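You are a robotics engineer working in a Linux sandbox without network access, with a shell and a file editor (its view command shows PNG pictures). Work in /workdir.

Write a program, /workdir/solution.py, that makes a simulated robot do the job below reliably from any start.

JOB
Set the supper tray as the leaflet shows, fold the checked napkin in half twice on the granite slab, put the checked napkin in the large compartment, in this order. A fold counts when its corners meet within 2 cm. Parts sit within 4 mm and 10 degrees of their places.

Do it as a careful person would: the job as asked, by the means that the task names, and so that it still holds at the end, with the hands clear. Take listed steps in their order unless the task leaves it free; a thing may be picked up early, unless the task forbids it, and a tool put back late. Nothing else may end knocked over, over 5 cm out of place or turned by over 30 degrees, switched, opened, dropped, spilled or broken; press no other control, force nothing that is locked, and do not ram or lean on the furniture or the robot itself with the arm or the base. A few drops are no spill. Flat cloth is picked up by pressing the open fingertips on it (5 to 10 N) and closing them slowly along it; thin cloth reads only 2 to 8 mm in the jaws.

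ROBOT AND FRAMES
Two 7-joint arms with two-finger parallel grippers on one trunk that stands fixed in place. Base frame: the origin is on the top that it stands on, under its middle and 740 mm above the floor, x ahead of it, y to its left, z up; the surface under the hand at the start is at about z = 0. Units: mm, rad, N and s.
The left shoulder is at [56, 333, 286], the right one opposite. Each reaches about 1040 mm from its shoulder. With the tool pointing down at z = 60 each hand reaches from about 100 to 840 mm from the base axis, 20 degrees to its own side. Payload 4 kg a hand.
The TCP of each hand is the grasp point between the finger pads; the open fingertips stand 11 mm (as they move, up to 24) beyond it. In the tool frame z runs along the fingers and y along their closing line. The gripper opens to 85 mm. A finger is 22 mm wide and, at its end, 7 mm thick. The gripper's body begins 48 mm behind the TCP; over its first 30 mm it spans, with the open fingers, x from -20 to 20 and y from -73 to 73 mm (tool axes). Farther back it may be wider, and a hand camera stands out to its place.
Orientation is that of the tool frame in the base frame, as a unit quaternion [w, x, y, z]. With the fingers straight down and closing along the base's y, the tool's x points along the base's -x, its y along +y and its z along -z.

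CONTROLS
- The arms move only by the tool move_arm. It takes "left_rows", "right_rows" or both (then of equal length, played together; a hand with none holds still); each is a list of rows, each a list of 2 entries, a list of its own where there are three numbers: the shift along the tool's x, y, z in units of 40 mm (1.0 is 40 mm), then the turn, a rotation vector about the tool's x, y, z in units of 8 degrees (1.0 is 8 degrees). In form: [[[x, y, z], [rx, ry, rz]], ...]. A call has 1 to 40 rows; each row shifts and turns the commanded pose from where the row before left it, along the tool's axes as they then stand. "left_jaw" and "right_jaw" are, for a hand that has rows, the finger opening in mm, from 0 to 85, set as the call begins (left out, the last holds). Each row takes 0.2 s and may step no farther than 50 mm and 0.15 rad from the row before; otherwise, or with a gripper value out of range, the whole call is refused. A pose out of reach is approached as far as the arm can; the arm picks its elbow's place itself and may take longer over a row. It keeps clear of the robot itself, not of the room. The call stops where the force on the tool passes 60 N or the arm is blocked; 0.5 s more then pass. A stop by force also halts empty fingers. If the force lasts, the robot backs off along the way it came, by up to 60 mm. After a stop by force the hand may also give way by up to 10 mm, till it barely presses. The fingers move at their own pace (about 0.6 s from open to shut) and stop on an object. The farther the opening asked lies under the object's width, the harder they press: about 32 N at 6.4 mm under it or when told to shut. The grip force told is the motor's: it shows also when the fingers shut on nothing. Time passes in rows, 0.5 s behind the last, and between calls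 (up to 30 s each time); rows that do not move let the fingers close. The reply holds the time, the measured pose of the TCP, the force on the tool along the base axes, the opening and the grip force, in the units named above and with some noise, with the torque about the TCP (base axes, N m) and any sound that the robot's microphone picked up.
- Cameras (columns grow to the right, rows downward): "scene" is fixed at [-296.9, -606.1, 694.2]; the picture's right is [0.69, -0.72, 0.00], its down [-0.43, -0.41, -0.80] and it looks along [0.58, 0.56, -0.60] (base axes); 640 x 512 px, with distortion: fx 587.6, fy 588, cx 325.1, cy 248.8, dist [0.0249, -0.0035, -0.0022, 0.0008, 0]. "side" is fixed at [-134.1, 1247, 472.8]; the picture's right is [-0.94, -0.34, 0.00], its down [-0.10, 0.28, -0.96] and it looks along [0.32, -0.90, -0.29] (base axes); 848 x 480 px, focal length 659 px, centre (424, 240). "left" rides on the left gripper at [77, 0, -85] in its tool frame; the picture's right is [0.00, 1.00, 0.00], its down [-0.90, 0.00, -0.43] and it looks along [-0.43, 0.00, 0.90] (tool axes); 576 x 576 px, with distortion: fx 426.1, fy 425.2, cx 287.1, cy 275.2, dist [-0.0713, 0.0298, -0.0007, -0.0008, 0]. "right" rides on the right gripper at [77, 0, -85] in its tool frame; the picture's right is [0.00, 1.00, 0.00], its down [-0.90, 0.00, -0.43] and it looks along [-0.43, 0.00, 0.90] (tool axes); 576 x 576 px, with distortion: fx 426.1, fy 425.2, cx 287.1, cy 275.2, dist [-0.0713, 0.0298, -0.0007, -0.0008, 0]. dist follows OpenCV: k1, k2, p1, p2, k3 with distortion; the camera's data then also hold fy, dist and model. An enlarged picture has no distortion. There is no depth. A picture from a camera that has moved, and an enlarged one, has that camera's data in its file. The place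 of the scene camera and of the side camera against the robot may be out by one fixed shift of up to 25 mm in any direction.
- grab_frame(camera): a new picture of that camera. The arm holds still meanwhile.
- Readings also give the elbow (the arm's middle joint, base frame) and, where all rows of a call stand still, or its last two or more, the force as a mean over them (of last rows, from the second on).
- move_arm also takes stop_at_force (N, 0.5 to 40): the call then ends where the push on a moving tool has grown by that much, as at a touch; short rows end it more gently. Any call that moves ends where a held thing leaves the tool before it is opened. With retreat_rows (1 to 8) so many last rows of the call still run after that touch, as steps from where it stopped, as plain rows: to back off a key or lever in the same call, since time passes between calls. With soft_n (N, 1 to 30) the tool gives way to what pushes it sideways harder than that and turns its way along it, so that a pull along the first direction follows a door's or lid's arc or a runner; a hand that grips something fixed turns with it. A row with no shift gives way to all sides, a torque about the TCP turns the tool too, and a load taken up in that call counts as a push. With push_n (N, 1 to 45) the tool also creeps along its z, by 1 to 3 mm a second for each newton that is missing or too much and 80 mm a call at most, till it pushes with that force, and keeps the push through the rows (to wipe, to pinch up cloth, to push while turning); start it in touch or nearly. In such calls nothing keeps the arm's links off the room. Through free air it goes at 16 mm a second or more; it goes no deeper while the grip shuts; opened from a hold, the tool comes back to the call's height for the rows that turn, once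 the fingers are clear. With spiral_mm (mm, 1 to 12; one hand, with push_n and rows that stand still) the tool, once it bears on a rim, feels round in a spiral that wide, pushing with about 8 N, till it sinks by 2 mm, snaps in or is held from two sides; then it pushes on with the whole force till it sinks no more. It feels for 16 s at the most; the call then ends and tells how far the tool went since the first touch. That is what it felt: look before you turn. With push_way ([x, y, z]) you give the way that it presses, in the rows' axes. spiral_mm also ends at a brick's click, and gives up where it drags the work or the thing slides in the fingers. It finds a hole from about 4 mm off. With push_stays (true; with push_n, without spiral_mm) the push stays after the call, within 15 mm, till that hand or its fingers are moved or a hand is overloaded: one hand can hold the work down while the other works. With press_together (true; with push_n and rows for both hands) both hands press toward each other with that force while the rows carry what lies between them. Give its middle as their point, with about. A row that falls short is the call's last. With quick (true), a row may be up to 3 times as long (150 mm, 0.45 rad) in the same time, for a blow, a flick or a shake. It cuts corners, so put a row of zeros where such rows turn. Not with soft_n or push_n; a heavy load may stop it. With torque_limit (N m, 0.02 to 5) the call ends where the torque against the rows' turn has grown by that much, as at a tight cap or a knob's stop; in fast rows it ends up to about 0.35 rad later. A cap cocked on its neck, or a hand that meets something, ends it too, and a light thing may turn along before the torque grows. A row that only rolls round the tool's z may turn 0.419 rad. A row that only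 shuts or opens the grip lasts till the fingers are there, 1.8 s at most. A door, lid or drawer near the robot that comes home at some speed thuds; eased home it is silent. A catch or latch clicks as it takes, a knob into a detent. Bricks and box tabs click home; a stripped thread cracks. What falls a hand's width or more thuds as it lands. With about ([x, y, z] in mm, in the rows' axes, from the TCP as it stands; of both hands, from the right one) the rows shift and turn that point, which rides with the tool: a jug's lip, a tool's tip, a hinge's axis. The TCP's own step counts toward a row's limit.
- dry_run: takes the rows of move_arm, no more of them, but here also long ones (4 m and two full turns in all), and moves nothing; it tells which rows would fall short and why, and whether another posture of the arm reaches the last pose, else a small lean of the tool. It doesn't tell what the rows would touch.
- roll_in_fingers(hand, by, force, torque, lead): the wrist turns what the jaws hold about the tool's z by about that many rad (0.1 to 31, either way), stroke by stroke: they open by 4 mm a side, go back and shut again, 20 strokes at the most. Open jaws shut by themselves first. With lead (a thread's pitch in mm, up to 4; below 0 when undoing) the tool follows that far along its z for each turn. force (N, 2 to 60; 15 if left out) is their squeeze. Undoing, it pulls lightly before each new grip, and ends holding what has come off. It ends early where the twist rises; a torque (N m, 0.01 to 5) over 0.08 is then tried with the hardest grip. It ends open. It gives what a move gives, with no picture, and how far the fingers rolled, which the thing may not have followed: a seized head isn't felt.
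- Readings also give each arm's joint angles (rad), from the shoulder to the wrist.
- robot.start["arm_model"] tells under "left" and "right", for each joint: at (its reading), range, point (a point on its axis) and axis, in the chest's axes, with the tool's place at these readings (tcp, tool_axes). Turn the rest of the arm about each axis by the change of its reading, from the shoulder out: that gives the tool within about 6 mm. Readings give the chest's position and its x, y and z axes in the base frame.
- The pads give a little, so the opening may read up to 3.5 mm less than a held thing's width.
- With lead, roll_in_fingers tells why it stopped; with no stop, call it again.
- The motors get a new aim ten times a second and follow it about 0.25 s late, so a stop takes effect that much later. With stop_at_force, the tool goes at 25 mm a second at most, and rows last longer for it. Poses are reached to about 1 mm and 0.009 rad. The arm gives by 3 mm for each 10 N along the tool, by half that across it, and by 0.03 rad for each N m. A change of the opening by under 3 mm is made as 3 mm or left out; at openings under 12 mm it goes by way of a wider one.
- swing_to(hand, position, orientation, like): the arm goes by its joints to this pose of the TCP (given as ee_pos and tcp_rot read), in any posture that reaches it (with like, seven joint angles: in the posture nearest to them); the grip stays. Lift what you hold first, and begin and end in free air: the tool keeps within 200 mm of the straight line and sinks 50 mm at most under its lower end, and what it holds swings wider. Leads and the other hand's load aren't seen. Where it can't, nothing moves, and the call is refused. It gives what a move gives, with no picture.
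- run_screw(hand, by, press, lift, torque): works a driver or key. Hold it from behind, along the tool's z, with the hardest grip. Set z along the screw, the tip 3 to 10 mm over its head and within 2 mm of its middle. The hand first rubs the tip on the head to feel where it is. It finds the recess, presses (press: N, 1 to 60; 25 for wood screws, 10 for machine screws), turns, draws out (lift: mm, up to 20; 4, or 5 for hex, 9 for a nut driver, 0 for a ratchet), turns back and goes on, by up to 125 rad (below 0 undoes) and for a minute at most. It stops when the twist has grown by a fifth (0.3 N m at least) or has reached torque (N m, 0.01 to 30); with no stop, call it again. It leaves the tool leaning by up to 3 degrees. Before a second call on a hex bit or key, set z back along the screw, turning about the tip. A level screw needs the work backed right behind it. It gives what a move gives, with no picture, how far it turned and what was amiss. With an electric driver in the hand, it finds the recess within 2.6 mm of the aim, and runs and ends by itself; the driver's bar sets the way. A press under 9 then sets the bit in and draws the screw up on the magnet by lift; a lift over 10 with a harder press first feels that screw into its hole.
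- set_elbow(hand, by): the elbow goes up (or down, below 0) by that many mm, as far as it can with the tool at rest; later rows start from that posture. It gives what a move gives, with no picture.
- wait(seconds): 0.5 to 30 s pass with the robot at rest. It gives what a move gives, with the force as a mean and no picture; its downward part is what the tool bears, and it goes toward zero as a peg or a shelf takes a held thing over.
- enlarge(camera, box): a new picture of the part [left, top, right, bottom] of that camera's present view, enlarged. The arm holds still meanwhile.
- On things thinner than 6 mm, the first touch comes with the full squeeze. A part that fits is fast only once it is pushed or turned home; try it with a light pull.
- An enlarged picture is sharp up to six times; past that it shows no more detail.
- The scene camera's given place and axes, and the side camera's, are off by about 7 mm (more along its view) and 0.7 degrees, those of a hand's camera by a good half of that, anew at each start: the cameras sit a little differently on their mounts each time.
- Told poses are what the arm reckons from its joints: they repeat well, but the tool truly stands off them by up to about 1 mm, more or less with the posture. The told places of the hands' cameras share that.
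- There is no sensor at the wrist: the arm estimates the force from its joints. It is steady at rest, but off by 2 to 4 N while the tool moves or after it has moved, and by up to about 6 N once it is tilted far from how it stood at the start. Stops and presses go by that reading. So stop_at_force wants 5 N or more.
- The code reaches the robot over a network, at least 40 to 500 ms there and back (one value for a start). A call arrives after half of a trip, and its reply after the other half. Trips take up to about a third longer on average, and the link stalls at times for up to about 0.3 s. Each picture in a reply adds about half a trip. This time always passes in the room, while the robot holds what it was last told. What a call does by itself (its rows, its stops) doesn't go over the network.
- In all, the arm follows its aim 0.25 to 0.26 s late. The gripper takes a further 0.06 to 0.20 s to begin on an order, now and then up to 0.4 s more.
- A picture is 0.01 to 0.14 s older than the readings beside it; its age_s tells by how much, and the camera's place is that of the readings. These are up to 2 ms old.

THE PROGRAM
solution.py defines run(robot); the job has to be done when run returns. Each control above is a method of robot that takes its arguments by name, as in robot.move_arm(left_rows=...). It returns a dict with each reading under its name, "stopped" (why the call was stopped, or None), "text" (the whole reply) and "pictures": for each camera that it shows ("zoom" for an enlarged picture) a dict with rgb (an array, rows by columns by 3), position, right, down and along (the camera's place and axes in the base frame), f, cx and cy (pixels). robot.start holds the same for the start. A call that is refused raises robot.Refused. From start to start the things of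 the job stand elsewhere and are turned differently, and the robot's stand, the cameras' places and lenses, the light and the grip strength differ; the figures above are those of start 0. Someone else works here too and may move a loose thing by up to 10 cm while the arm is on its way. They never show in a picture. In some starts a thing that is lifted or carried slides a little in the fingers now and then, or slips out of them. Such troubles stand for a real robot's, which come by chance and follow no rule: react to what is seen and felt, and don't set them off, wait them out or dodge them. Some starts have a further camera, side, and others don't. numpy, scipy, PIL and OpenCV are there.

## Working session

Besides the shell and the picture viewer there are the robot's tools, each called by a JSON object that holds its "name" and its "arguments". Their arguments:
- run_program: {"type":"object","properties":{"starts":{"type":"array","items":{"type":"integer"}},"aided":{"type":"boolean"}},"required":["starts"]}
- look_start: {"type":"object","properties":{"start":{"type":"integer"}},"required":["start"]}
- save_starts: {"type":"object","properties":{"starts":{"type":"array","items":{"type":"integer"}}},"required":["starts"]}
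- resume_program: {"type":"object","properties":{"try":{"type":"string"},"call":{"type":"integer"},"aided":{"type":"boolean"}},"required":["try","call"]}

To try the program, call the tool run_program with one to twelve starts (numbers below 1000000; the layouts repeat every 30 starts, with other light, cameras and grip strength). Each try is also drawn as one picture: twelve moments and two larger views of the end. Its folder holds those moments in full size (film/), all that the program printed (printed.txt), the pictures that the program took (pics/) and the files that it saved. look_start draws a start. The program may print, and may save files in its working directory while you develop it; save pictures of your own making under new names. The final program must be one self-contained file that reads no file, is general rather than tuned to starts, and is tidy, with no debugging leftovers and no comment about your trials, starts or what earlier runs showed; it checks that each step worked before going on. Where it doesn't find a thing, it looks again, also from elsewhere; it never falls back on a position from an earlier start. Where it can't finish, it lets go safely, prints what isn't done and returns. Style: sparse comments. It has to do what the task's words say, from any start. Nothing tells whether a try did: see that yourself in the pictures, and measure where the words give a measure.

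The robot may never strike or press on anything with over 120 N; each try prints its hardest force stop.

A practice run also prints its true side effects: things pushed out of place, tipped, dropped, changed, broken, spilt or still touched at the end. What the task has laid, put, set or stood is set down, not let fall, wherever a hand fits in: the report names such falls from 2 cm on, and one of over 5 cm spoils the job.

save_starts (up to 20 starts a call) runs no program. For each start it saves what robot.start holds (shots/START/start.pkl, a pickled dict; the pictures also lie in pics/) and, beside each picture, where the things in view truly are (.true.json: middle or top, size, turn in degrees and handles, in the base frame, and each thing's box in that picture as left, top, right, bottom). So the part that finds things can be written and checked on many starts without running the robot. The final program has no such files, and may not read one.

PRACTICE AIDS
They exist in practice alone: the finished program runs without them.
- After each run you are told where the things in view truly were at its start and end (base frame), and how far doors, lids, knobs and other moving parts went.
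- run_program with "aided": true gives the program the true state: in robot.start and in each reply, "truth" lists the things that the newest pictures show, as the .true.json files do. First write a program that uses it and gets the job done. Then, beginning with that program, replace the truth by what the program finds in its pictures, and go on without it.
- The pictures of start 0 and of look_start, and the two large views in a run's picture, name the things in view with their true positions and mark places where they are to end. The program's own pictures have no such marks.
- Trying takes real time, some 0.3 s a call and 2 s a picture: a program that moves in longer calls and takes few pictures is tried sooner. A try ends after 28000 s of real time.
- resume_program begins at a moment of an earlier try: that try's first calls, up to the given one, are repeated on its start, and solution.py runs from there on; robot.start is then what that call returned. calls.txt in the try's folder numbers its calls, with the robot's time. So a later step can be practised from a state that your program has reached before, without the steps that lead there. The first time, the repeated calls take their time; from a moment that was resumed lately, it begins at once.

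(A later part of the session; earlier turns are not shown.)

```bash
cd /workdir; wc -l dev/[a-h]_*.py; cat dev/f_table.py
```

```text
  450 dev/a_motion.py
  233 dev/b_view.py
   85 dev/c_cloth.py
  235 dev/d_parts.py
  108 dev/e_setting.py
  253 dev/f_table.py
  229 dev/g_napkin.py
   21 dev/h_run.py
 1614 total


class Table:
    """The two hands and what is known of the things on the table."""

    def __init__(self, robot):
        self.room, readings = Room(), dict(robot.start)
        self.hands = [Hand(robot, readings, self.room, side) for side in ("left", "right")]
        self.parts = make_parts()
        self.slab = None

    def nearest(self, point):
        return sorted(self.hands, key=lambda hand: norm((hand.chain.base - point)[:2]))

    def use(self, hand):
        """Parks the other hand; at first use, learns from the tray how the camera sits."""
        for other in self.hands:
            if other is not hand:
                other.park()
        if self.room.tray is None or hand.calibrated:
            return []
        middle = at(self.room.tray, 12)
        yaws = heading(hand.chain.base - middle) + np.arange(-40, 41, 20)
        views = [hand.look_at(middle, distance, yaws + turned, raise_by=6)
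                 for turned, distance in ((-90, 440), (0, 320), (90, 440))]
        place, mount, share = fit_tray([self.bare(view) for view in views], self.room.tray, hand.mount,
                                       (10, 10, 1.5, *MOUNT_GIVE))
        if share < 0.7:
            raise Trouble("the tray doesn't show where it was seen")
        self.note_tray(place)
        hand.mount, hand.calibrated = mount, True
        return views

    def bare(self, view):
        """The view without the parts on the tray."""
        view = copy(view)
        view.free = view.free.copy()
        for part in self.parts:
            if part.pose and self.room.level(part.pose[0]):
                view.hide(part.body())
        return view

    def overview(self, offset=0):
        views = []
        for hand in self.hands:
            for other in self.hands:
                if other is not hand:
                    other.park()
            for bearing in offset + np.array([-55, 0, 55]):
                with suppress(Trouble):
                    views.append(hand.look_at(at(hand.chain.base + 370 * way(bearing), 0), 620, [bearing + 180], raise_by=6))
            if hand.wood is None and any(view.hand is hand for view in views):
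                hand.wood = wood_colour([view for view in views if view.hand is hand])
        return views

    def survey(self, offset):
        """Finds the tray, the leaflets, the napkin and the parts from high above."""
        room = self.room
        room.posts["unseen"] = [((400, 0), 2000, 280)]
        views = self.overview(offset)
        del room.posts["unseen"]
        fits = [fit_tray([min(views, key=lambda view: norm(view.position - at(guess, 0)))], guess, np.zeros(6), (10, 10, 2))
                for guess in spot_tray(views)[:3]]
        room.tray = max(fits, key=lambda fit: fit[2])[0]
        room.leaflets, self.slab = spot_leaflets(views, room.tray), spot_napkin(views)
        if self.slab is None or not room.leaflets:
            raise Trouble("the napkin or the leaflet wasn't found")
        self.hands = self.nearest(room.on_tray((0, 100)))
        views += self.use(self.hands[0])
        for view in views:
            view.seat(view.hand.mount)
        room.leaflets = spot_leaflets([view for view in views if view.hand.calibrated], room.tray, room.leaflets)
        for part in self.parts:
            self.search(part, views)
        room.clutter = spot_clutter(views, room, self.slab)

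    def get_bearings(self):
        for offset in (0, 20):
            with suppress(Trouble):
                return self.survey(offset)
        self.survey(-20)

    def note(self, part, pose):
        part.pose = pose
        self.room.posts[part.name] = part.posts()

    def note_tray(self, place):
        for part in self.parts:
            if part.placed:
                self.note(part, (part.pose[0] + self.place_of(part, place) - self.place_of(part), part.pose[1]))
        self.room.tray = place

    def search(self, part, views, fallen=False):
        pose, share = find_part(views, part, self.room, None, fallen)
        if share < 0.5:
            raise Trouble(f"the {part.name} wasn't found")
        self.note(part, pose)

    def notice(self, view, part, sought=True):
        """Brings the part's pose up to date; False if the picture doesn't show it."""
        if not sought and view.sample(part.body()[None], view.free).mean() < 0.9:
            return False
        fits = [fit_part(view, part, part.pose, (4, 4, 0, 0, 0, 3))]
        if fits[0][1] < 0.8:
            fits.append(find_part([view], part, self.room, part.pose[0], sought))
            fits.append(fit_leaning(view, part, fits[0][0], self.room) if sought else (None, 0.0))
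        pose, share = max(fits, key=lambda fit: fit[1])
        if share < (0.55 if sought else 0.7):
            return False
        self.note(part, part.turned(view, pose))
        return True

    def look_for(self, part):
        """Looks at the part from above, and farther round if it has gone."""
        for distance in (330, 480, None, 330):
            if distance is None:
                self.search(part, self.overview(12), fallen=True)
                continue
            near = norm(part.pose[0] - self.hands[0].chain.base) < 700
            hand = self.hands[0] if near else self.nearest(part.pose[0])[0]
            self.use(hand)
            view = hand.look_at(part.pose[0], distance)
            for other in self.parts:
                if other is not part and not other.placed:
                    self.notice(view, other, sought=False)
            if self.notice(view, part):
                return
        raise Trouble(f"the {part.name} wasn't found")

    def see_tray(self, view, span):
        """The tray's place as a near picture shows it, looked for within `span` of the last."""
        view, last = self.bare(view), self.room.tray
        fits = [fit_tray([view], last + [x, y, 0], view.hand.mount, (2, 2, 0.4), (5, 3, 2))
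                for x, y in product(np.linspace(-span, span, 2 + span // 3), repeat=2)]
        place, _, share = max(fits, key=lambda fit: fit[2] - 0.02 * norm(fit[0] - last))
        return place if share > 0.45 else last

    def find_tray(self, hand):
        self.note_tray(self.see_tray(hand.look_at(at(self.room.tray, 12), 400), 14))

    def place_of(self, part, tray=None):
        tray = self.room.tray if tray is None else tray
        if part.under:
            cup = self.parts[0]
            return cup.pose[0] + self.place_of(cup, tray) - self.place_of(cup) + (cup.top - 7) * UP
        spot = RINGS[part.name][:2] if part.name in RINGS else SPOON_PLACE
        return at(tray, TRAY_FLOOR) + turn(UP, tray[2]) @ at(spot, 0)

    def goals(self, part):
        """The part's place, then ways to put it into the large compartment and take it anew from there."""
        yield (self.place_of(part), turn(UP, self.room.tray[2])), part.period or 30
        middle, trial = self.room.on_tray(COMPARTMENT, TRAY_FLOOR), copy(part)
        yield (middle, np.eye(3)), 30
        for yaw in range(0, 360 * part.lies, 30):
            trial.pose = middle + (part.radius + 1) * UP, turn(UP, yaw) @ part.pose[1]
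            if plan_move(self.hands, trial, (middle, np.eye(3)), 30, ()):
                yield trial.pose, 360

    def take(self, move):
        """Grips the part as planned; False if it has moved or the fingers missed it."""
        hand, part = move.hand, move.part
        hand.travel(move.poses(), jaw=move.opening)
        for _ in range(3):
            before = part.pose
            if not self.notice(hand.picture(), part) or part.moved(move.start) > 9:
                return False
            if part.moved(before) < 2.5:
                break
        hover, grasp = move.poses()[:2]
        hand.move([hover])
        if not hand.move([grasp], step=5, stop_at_force=8):
            pose, share = fit_part(hand.picture(), part, part.pose, (4, 4, 0, 0, 0, 2))
            if share > 0.4 and norm(pose[0] - part.pose[0]) < 5:
                hand.stay(jaw=0)
                if abs(hand.gap - part.width) < 4.5:
                    return True
                hand.stay(jaw=move.opening)
        hand.move([hover], step=20)
        return False

    def put(self, move):
        """Carries the part to its goal and sets it down; False if it slipped out."""
        hand, part = move.hand, move.part
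        stop = hand.move(move.poses()[2:-1], step=20)
        part.pose = compose(hand.pose, move.hold)
        if hand.gap < part.width - 4.5:
            self.note(part, (at(part.pose[0], self.room.level(part.pose[0])), upright(part.pose[1])))
            hand.back_off(move.opening, 70)
            self.find_tray(hand)
            return False
        goal = at(part.pose[0], move.goal[0][2] if part.lies else self.room.level(part.pose[0])), part.pose[1]
        if not stop:
            view = hand.picture()
            give = (4, 1.5, 1.5 if isinstance(part, Spoon) else 4, 1, 3 if isinstance(part, Cup) else 1.5, 1)
            pose, share = fit_part(view, part, part.pose, give, hand.pose)
            if share > 0.4:
                part.pose, move.hold = pose, compose(inverse(hand.pose), pose)
            shift = self.place_of(part, self.see_tray(view, 3)) - self.place_of(part)
            goal = move.goal[0] + shift + part.bias, move.goal[1]
        seat = move.tool_at(goal)
        if not stop:
            hand.move([raised(seat, 15)], step=10, settle=1)
        hand.move([raised(seat, -5)], step=2, stop_at_force=6)
        if hand.pose[0][2] - seat[0][2] > 4.5 and not stop and not isinstance(part, Spoon):
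            hand.stay(3, push_n=8, spiral_mm=3, push_way=(hand.pose[1].T @ -UP).tolist())
        self.note(part, goal)
        hand.back_off(part.width + 16, part.top - part.tips + 28)
        return norm(goal[0] - self.place_of(part)) < 15

    def sits(self, hand, part, slack=1.0):
        """Whether the part is seen in its place. Nothing guides the spoon, so its aim is corrected."""
        loose = isinstance(part, Spoon)
        view = hand.look_at((2 * self.place_of(part) + at(self.room.tray, 0)) / 3, 320)
        self.note_tray(self.see_tray(view, 10))
        pose, share = fit_part(view, part, (self.place_of(part), part.pose[1]), (4, 4, 0, 0, 0, 3))
        if share < 0.6:
            return False
        self.note(part, part.turned(view, pose))
        off = pose[0] - self.place_of(part)
        twist = (heading(part.pose[1][:, 0]) - self.room.tray[2] + 60) % 120 - 60 if part.period else 0
        if loose and 2.2 < norm(off) < 6:
            part.bias = part.bias - 0.6 * off
        return norm(off) < slack * (2.2 if loose else 2.8) and abs(twist) < slack * 6.5

    def set_part(self, part):
        shunned, why = [], f"the {part.name} doesn't sit in its place"
        for _ in range(10):
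            try:
                self.look_for(part)
                move = next(filter(None, (plan_move(self.hands, part, *goal, shunned) for goal in self.goals(part))), None)
                if move is None:
                    self.room.clutter = None
                    raise Trouble(f"no way to take the {part.name} to its place")
                self.use(move.hand)
                shunned.append((move.hand, move.tool_at(part.pose)[1]))
                if self.take(move):
                    shunned.pop()
                    part.placed = self.put(move) and self.sits(move.hand, part)
                elif part.moved(move.start) > 20:
                    shunned.pop()
            except Trouble as trouble:
                why = trouble
            if part.placed:
                return
        raise Trouble(why)

    def check(self):
        """Sets again what the later parts have disturbed; the cover stands for the cup."""
        self.use(self.hands[0])
        for part in self.parts[1:-1]:
            part.placed = self.sits(self.hands[0], part, slack=1.4)
            if not part.placed:
                self.set_part(part)
```

```bash
cd /workdir; cat dev/d_parts.py dev/e_setting.py
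```

```text
class Part:
    """A round part. Its pose is the middle of its foot and its turn."""

    period, under, pitches = None, (), (0, 15, 30)

    def __init__(self, name, profile, grip, spots, tint, shades=None):
        """grip: the fingertips' height and the width between them.
        spots: how far ahead of and beside its middle it may be taken, and the opening to come with.
        tint: the mix of colours in which it stands out; shades: the bounds of its two hues."""
        self.name, self.profile, self.tint, self.shades = name, profile, np.float32(tint), shades
        (self.tips, self.width), self.spots = grip, spots
        self.radius, self.top = np.max(profile, axis=0)
        self.shape = np.array([r * way(a) + z * UP for r, z in profile for a in range(0, 360, 10)])
        self.pose, self.placed, self.bias = None, False, np.zeros(3)

    @property
    def lies(self):
        return self.pose[1][2, 2] < 0.5

    def body(self, pose=None):
        p, r = pose or self.pose
        return p + self.shape @ r.T

    def posts(self):
        if self.lies:
            return [(self.body().mean(axis=0), 0.6 * self.top, self.pose[0][2] + self.radius)]
        return [(self.pose[0], max(r0, r1), self.pose[0][2] + z)
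                for (r0, _), (r1, z) in zip(self.profile, self.profile[1:])]

    def moved(self, before):
        """How far its foot or its top has moved."""
        return max(norm(self.pose[0] - before[0] + z * (self.pose[1] - before[1])[:, 2]) for z in (0, self.top))

    def leaning(self, pose, room):
        """Poses near the given one in which the part leans on something."""
        middle, leans = pose[0] + 0.6 * self.top * pose[1][:, 2], [turn(way(a), 14) for a in range(0, 360, 90)]
        z = room.level(pose[0]) + self.profile[0][0] / 4
        return [pose] + [(at(middle - 0.6 * self.top * lean[:, 2], z), lean @ upright(pose[1])) for lean in leans]

    def grip_yaws(self):
        return heading(self.pose[1][:, 2]) + np.array([0, 180]) if self.lies else range(0, 360, 15)

    def edges(self, view, pose):
        """Points of the part that show as its outline, and the outward normals in the picture."""
        pixels = view.project(self.body(pose))
        hull = cv2.convexHull(pixels.astype(np.float32), returnPoints=False)[:, 0]
        hull = np.append(hull, hull[0])
        run = np.append(0, np.cumsum(np.linalg.norm(np.diff(pixels[hull], axis=0), axis=1)))
        points = np.stack([np.interp(np.arange(100) / 100 * run[-1], run, c) for c in self.shape[hull].T], axis=1)
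        pixels = view.project(pose[0] + points @ pose[1].T)
        along = np.roll(pixels, -1, axis=0) - np.roll(pixels, 1, axis=0)
        return points, along[:, ::-1] * [1, -1] / np.maximum(np.linalg.norm(along, axis=1), 1e-6)[:, None]

    def turned(self, view, pose):
        """The pose, with a turn about the part's axis where marks show it."""
        return pose

    def guesses(self, view, centre, half, level):
        """Poses at which a patch of its colour and size shows."""
        points = grid(at(centre, level + 0.6 * self.top), 0, half, 3)
        rgb, free = view.sample(points, view.balanced(1.0)) + 0.01, view.sample(points, view.free) > 0
        (a, b), (a0, a1, b0, b1) = hues(rgb), self.shades
        votes = np.float32((a > a0) & (a < a1) & (b > b0) & (b < b1) & (rgb.max(axis=-1) > 0.35) & free)
        away = np.linalg.norm(grid(np.zeros(3), 0, 75, 3), axis=-1) - self.radius
        inside, around = away < -2, np.abs(away - 24) < 8
        score = cv2.filter2D(votes, -1, inside / inside.sum() - 1.5 * around / around.sum()) - 0.25
        return [(at(points[i], level), np.eye(3)) for i in peaks(score, 3, 15)]


class Cup(Part):
    """The soup cup; it is held by its wall and seen by its light rim."""

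    pitches = (0, 15, 30, 42)

    def edges(self, view, pose):
        out = np.array([way(a) for a in range(0, 360, 6)])
        points = np.vstack([40.7 * out, 37.8 * out]) + self.top * UP
        return points, view.across(pose[0] + points @ pose[1].T, np.vstack([out, -out]) @ pose[1].T, pose[1][:, 2])[1]


class Cover(Part):
    under = ("cup",)


class Pot(Part):
    """A salt or pepper pot; its x runs toward one of its three holes."""

    def leaning(self, pose, room):
        middle, z = pose[0] + self.top / 2 * pose[1][:, 2], room.level(pose[0]) + self.radius + 1
        lying = [turn(way(a), 94) for a in range(0, 360, 30)]
        return super().leaning(pose, room) + [(at(middle - self.top / 2 * r[:, 2], z), r) for r in lying]

    def turned(self, view, pose):
        if pose[1][2, 2] < 0.9:
            return pose
        top = pose[0] + self.top * pose[1][:, 2]
        light = np.log(view.sample(grid(top, 0, 11, 0.25), view.colours()[..., 0]) + 1)
        dark = ndimage.gaussian_filter(light, 9) - ndimage.gaussian_filter(light, 2.5)
        scores = []
        for yaw in range(120):
            holes = [np.rint(44 + 22 * way(yaw + a)).astype(int) for a in (0, 120, 240)]
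            three = np.array([dark[i - 9:i + 10, j - 9:j + 10] for i, j, _ in holes])
            scores.append(np.max(three.min(axis=0) + three.mean(axis=0)))
        if max(scores) < 0.12:
            return pose
        self.period = 120
        return pose[0], turn(pose[1][:, 2], (np.argmax(scores) - heading(pose[1][:, 0]) + 60) % 120 - 60) @ pose[1]


class Spoon(Part):
    """The spoon; its x runs toward the bowl."""

    period, pitches = 360, (0, 15, 30, 40)

    def __init__(self):
        spots = [(0, 0, 30), (22, 0, 22), (22, 2, 17), (22, -2, 17)]
        super().__init__("spoon", [(8, 0), (8, 12)], (2, 11.5), spots, (0, 0.35, 0.65))
        hollow = [[62.3 + 23.3 * c, 17.3 * s, 12, *-unit([c / 26, s / 20, 0])] for c, s, _ in map(way, range(0, 360, 12))]
        bowl = [[62.3 + 26.2 * c, 20 * s, 12, *unit([c / 26, s / 20, 0])] for c, s, _ in map(way, range(-156, 157, 12))]
        sides = [[x, s * np.interp(x, [-86, 34], [6.9, 4.4]), 11, 0, s, 0] for s in (1, -1) for x in range(-82, 31, 4)]
        end = [[-85.3, y, 11, -1, 0, 0] for y in (-4, -2, 0, 2, 4)]
        self.outline, self.normals = np.hsplit(np.array(hollow + bowl + sides + end), 2)
        self.shape = np.vstack([self.outline[30::2], self.outline[30::2] * [1, 1, 0]])

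    def posts(self):
        p, r = self.pose
        return [(p + x * r[:, 0], 26 if x > 50 else 12, p[2] + 13) for x in (60, 20, -5, -30, -55, -78)]

    def moved(self, before):
        return max(norm(self.pose[0] - before[0] + x * (self.pose[1] - before[1])[:, 0]) for x in (-55, 55))

    def leaning(self, pose, room):
        return [pose] + [(at(pose[0], z), upright(pose[1]) @ turn([0, 1, 0], a)) for z, a in ((18, 0), (10, 9), (10, -9))]

    def grip_yaws(self):
        return heading(self.pose[1][:, 0]) + np.array([0, 180])

    def edges(self, view, pose):
        return self.outline, view.across(pose[0] + self.outline @ pose[1].T, self.normals @ pose[1].T, pose[1][:, 2])[1]

    def guesses(self, view, centre, half, level):
        """Poses at which a dark oval shows with a light handle leading to it."""
        points = grid(at(centre, level + 11), 0, half, 1.5)
        rgb, free = view.sample(points, view.balanced(0.7)) + 0.01, view.sample(points, view.free)
        wooden = cv2.dilate(np.uint8(np.hypot(*hues(rgb)) < 0.25), disc(1)) * cv2.erode(free, disc(1))
        slope = np.stack(np.gradient(np.log(rgb @ self.tint)), axis=-1)
        slope *= (wooden / (np.linalg.norm(slope, axis=-1) + 0.04))[..., None]
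        outline, handle = (self.outline - [62.3, 0, 0]) / 1.5, self.outline[:, 0] < 34
        padded, ovals = np.pad(slope, ((20, 20), (20, 20), (0, 0))), np.zeros(free.shape)
        for r in (turn(UP, yaw) for yaw in range(0, 180, 15)):
            cells, normals = np.rint(outline[:30] @ r.T).astype(int) + 20, np.float32(self.normals[:30] @ r.T)
            falls = [padded[i:i + len(free), j:j + len(free)] @ -n[:2] for (i, j, _), n in zip(cells, normals)]
            ovals = np.maximum(ovals, np.mean(falls, axis=0))
        turns, found = np.array([turn(UP, yaw).T for yaw in range(360)]), []
        for i, j in peaks(ovals, 8, 12):
            cells = np.float32(outline @ turns + [i, j, 0])
            falls = -np.sum(cv2.remap(slope, cells[..., 1], cells[..., 0], cv2.INTER_LINEAR)
                            * (self.normals @ turns)[..., :2], axis=-1)
            sides = falls[:, handle].mean(axis=1)
            r = turns[np.argmax(sides)].T
            found.append((sides.max() + ovals[i, j], at(points[i, j] - 62.3 * r[:, 0], level), r))
        return [f[1:] for f in sorted(found, key=lambda f: -f[0])[:2] if f[0] > 0.55]


def make_parts():
    pot = [(16.6, 0), (16.1, 19), (13.6, 49), (11.3, 54)], (15, 32), [(0, 0, 54)]
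    return [Cup("cup", [(30.7, 0), (30.7, 9), (41, 27), (41, 68)], (42, 4), [(0, 39, 30), (0, -39, 30)],
                (0, 0, 0.7), (-0.42, -0.08, -0.55, -0.17)),
            Cover("cover", [(36, 0), (42, 8), (42, 11), (11, 18), (11, 34)], (20, 21), [(0, 0, 44)],
                  (-1.3, 0, 1), (-9, -0.4, -9, -0.55)),
            Part("dish", [(19.8, 0), (23, 16), (26, 32)], (15, 51), [(0, 0, 72)], (-1, 1.3, -0.3), (-9, -0.35, -0.15, 9)),
            Pot("salt", *pot, (0.5, 0.5, -1), (-0.25, 0.25, 0.5, 9)),
            Pot("pepper", *pot, (1, -1.1, 0), (0.5, 9, -9, 9)), Spoon()]


def fit_part(view, part, pose, give, pivot=None):
    """The pose that suits the picture, and the share of the part's outline that is met.
    give: how far it may be off, in shifts (mm) and turns (degrees) of the pivot's frame."""
    image, give = view.balanced() @ part.tint, np.array(give, float)
    pivot = pivot or (pose[0], np.eye(3))
    held, scale = compose(inverse(pivot), pose), view.focal[0] / norm(pose[0] - view.position)

    def placed(x):
        change = give[:3] * x[:3], Rotation.from_rotvec(np.radians(give[3:] * x[3:])).as_matrix()
        return compose(compose(pivot, change), held)

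    def shown(x, points):
        p, r = placed(x)
        return view.project(p + points @ r.T)

    points, across = part.edges(view, pose)
    counts = np.where(give[:3] > 1, np.clip(give[:3] * scale, 2, 20), 0).astype(int)
    shifts = np.array(list(product(*(np.arange(-n, n + 1) * 2.5 / max(n, 1) for n in counts))))
    world = pose[0] + points @ pose[1].T + (shifts * give[:3] @ pivot[1].T)[:, None]
    soft = cv2.GaussianBlur(image, (0, 0), 0.6 + 0.35 * scale)
    slope = np.stack(np.gradient(soft)[::-1], axis=-1) * view.free[..., None]
    slope /= np.linalg.norm(slope, axis=-1, keepdims=True) + 0.012
    score = np.clip(-np.sum(view.sample(world, slope) * across, axis=-1), 0, None) ** 2
    x = np.append(shifts[np.argmax(score.mean(axis=1) * (1 - 0.015 * np.sum(shifts ** 2, axis=1)))], np.zeros(3))

    for reach in np.array([2.5, 1.6, 1.0, 1.0]) * (1 + 0.7 * scale):
        points, across = part.edges(view, placed(x))
        pixels, steep = find_edges(view, image, shown(x, points), across, reach)
        use = steep > max(0.01, 0.15 * np.percentile(steep, 85))
        for _ in range(4):
            here = shown(x, points)
            miss = np.sum((here - pixels) * across, axis=1) / (0.7 + 0.5 * scale)
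            jac = np.array([np.sum((shown(x + d, points) - here) * across, axis=1) for d in 0.01 * np.eye(6)])
            jac *= 100 / (0.7 + 0.5 * scale)
            weight = use / (1 + 3 * miss ** 2)
            x = x - np.linalg.solve(jac * weight @ jac.T + np.eye(6), jac @ (weight * miss) + x)
    return placed(x), float(np.sum(use & (np.abs(miss) < 1.1)) / max(np.sum(steep != 0), 0.45 * len(points)))


def fit_leaning(view, part, pose, room):
    """The best fit of a part that doesn't stand straight, rated a little lower."""
    fits = [fit_part(view, part, guess, (4, 4, 3, 7, 7, 8) if guess[1][2, 2] > 0.5 else (5, 5, 0, 0, 0, 10))
            for guess in part.leaning(pose, room)]
    pose, share = max(fits, key=lambda fit: fit[1])
    return pose, share - 0.15


def find_part(views, part, room, near=None, fallen=False):
    """The best fit of the part anywhere in the views, or round a point."""
    fits = [(None, 0.0)]
    for view in views:
        centre, half = (view.locate(view.centre, 0), 420) if near is None else (near, 210)
        for p, r in part.guesses(view, centre, half, 0):
            if room.distance(at(p, 30), room.posts) > 0:
                fits.append(fit_part(view, part, (at(p, room.level(p)), r), (5, 5, 0, 0, 0, 3)))
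                if fallen and fits[-1][1] < 0.8:
                    fits.append(fit_leaning(view, part, (at(p, room.level(p)), r), room))
    return max(fits, key=lambda fit: fit[1])


class Move:
    """A way to bring a part somewhere: the hand, the part's pose in the tool frame, the opening, and its path."""

    LEVELS = np.array([34.0, 50.0, 76.0, 92.0, 120.0, 170.0])

    def __init__(self, hand, part, hold, opening, goal):
        self.hand, self.part, self.hold, self.opening, self.goal = hand, part, hold, opening, goal
        self.start, self.path = part.pose, None

    def tool_at(self, pose):
        return compose(pose, inverse(self.hold))

    def poses(self):
        start = self.tool_at(self.part.pose)
        hover = raised(start, self.part.top - self.part.tips + 28)
        return [hover, start] + [self.tool_at(pose) for pose in self.path + [self.goal]]

    def route(self, spin, via):
        """The lowest free path by way of a point, with the wrist turning by `spin`, and its cost."""
        a, (b, turned), room = self.part.pose[0], self.goal, self.hand.room
        legs = np.cumsum([0, norm((via - a)[:2]), norm((b - via)[:2])]) + [0, 1, 2]
        run = np.linspace(0, legs[2], int((legs[2] + abs(spin)) / 20) + 2)
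        feet = np.stack([np.interp(run, legs, [a[i], via[i], b[i]]) for i in (0, 1)] + [0 * run], axis=1)
        yaws = np.unwrap([heading(p - self.hand.chain.base) for p in feet], period=360) + spin * run / legs[2]
        flat = [(p, turn(UP, yaw) @ turned) for p, yaw in zip(feet, yaws - yaws[-1])]
        shape = np.vstack([(hand_points(int(self.part.width)) - self.hold[0]) @ self.hold[1], self.part.shape])
        points = np.array([shape @ r.T + p for p, r in flat])
        clear = np.array([room.distance(points + z * UP, (self.part.name,)).min(axis=1) for z in self.LEVELS])
        first, last = np.searchsorted(self.LEVELS, [a[2] + 22, b[2] + 22])
        need = np.minimum.reduce([max(clear[first, 0] - 2, 1) + run / 6, max(clear[last, -1] - 2, 1) + run[::-1] / 6,
                                  np.full(len(run), 13)])
        free = clear >= need
        free[:first, 0] = free[:last, -1] = False
        if not free.any(axis=0).all():
            return np.inf, None
        heights = ndimage.maximum_filter1d(self.LEVELS[np.argmax(free, axis=0)], 3)
        return (heights - 29).mean() * legs[2], [raised(pose, z) for pose, z in zip(flat, heights)]

    def find_path(self, spin):
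        a, b = self.part.pose[0], self.goal[0]
        vias = [(a + b) / 2 + k * unit(np.cross(UP, b - a)) for k in (0, 70, -70, 150, -150)]
        vias += [b + 130 * way(k) for k in (120, 160, 200)] + [a + 90 * way(k) for k in (0, 180, 270)]
        routes = sorted((self.route(spin, via) for via in vias), key=lambda route: route[0])
        for _, self.path in routes[:4]:
            if self.path and self.hand.chain.plan(self.poses(), self.hand.joints)[1] < 0.9:
                return True
        return False


def grips(hand, part):
    """The free ways for a hand to take a part: cost, the part's pose in the tool frame, and the opening."""
    found, level = [], (np.zeros(3), upright(part.pose[1]))
    pitches = sorted({sign * p for p in ((30, 38, 85) if part.lies else part.pitches) for sign in (1, -1)})
    for yaw, pitch, (ahead, aside, opening) in product(part.grip_yaws(), pitches, part.spots):
        r = tool(yaw, pitch)
        pad = ahead * level[1][:, 0] + aside * r[:, 1] + (part.tips - 10 * r[2, 2] + 11 * abs(r[2, 0])) * UP
        hold = compose(inverse((pad - (reach_of_tips(part.width) - 10) * r[:, 2], r)), level)
        cost = stance(hand, part, compose(part.pose, inverse(hold)), opening)
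        if cost < np.inf:
            found.append((cost + abs(pitch) / 50 + abs(ahead) / 15, hold, opening))
    return found


def stance(hand, part, pose, gap):
    """The cost of having the fingers at a part in this pose."""
    room, stretch = hand.room, hand.chain.stretch(pose)
    points = hand_points(int(gap)) @ pose[1].T + pose[0]
    if stretch >= 1 or points[:, 2].min() < room.level(pose[0]) - 1:
        return np.inf
    walls = room.over_tray(points).min()
    others = room.clearance([pose, raised(pose, 30)], gap, (part.name, "table", "tray", *part.under))
    if others < 3 or walls < -2:
        return np.inf
    return 0.6 * stretch + max(0.0, 1 - others / 22) + max(0.0, 1 - walls / 4) + 2 * (walls < 0.3)


def plan_move(hands, part, goal, period, shunned):
    """The easiest way to bring the part into a pose, or into one turned from it by whole periods."""
    options = []
    for hand in hands:
        sweep = heading(goal[0] - hand.chain.base) - heading(part.pose[0] - hand.chain.base)
        twist = goal[1] @ (part.pose[1] if goal[1][2, 2] < 0.5 else upright(part.pose[1])).T
        first = (heading(twist[:, 0]) - sweep) % period
        spins = [spin for spin in np.arange(first - 360, 360, period) if abs(spin) < max(190, 130 + period / 3)]
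        for cost, hold, opening in grips(hand, part):
            cost += 0.4 * (hand is not hands[0])
            cost += sum(np.trace(part.pose[1] @ hold[1].T @ r.T) > 2.2 for h, r in shunned if h is hand)
            options += [(cost + abs(spin) / 400, False, spin,
                         Move(hand, part, hold, opening, (goal[0], turn(UP, spin - first) @ goal[1]))) for spin in spins]

    tried = 0
    while options and tried < 25:
        cost, judged, spin, move = options.pop(int(np.argmin([o[0] for o in options])))
        hand, ends = move.hand, (move.tool_at(part.pose), move.tool_at(move.goal))
        if not judged:
            cost += stance(hand, part, ends[1], part.width + 16)
            if cost < np.inf:
                options.append((cost, True, spin, move))
            continue
        a, b = map(hand.polar, ends)
        b[3] = a[3] + spin + wrap(b[3] - a[3] - spin)
        if hand.chain.plan(hand.arc(a, b), hand.joints)[1] < 0.95:
            if move.find_path(spin):
                return move
            tried += 1
    return None
```

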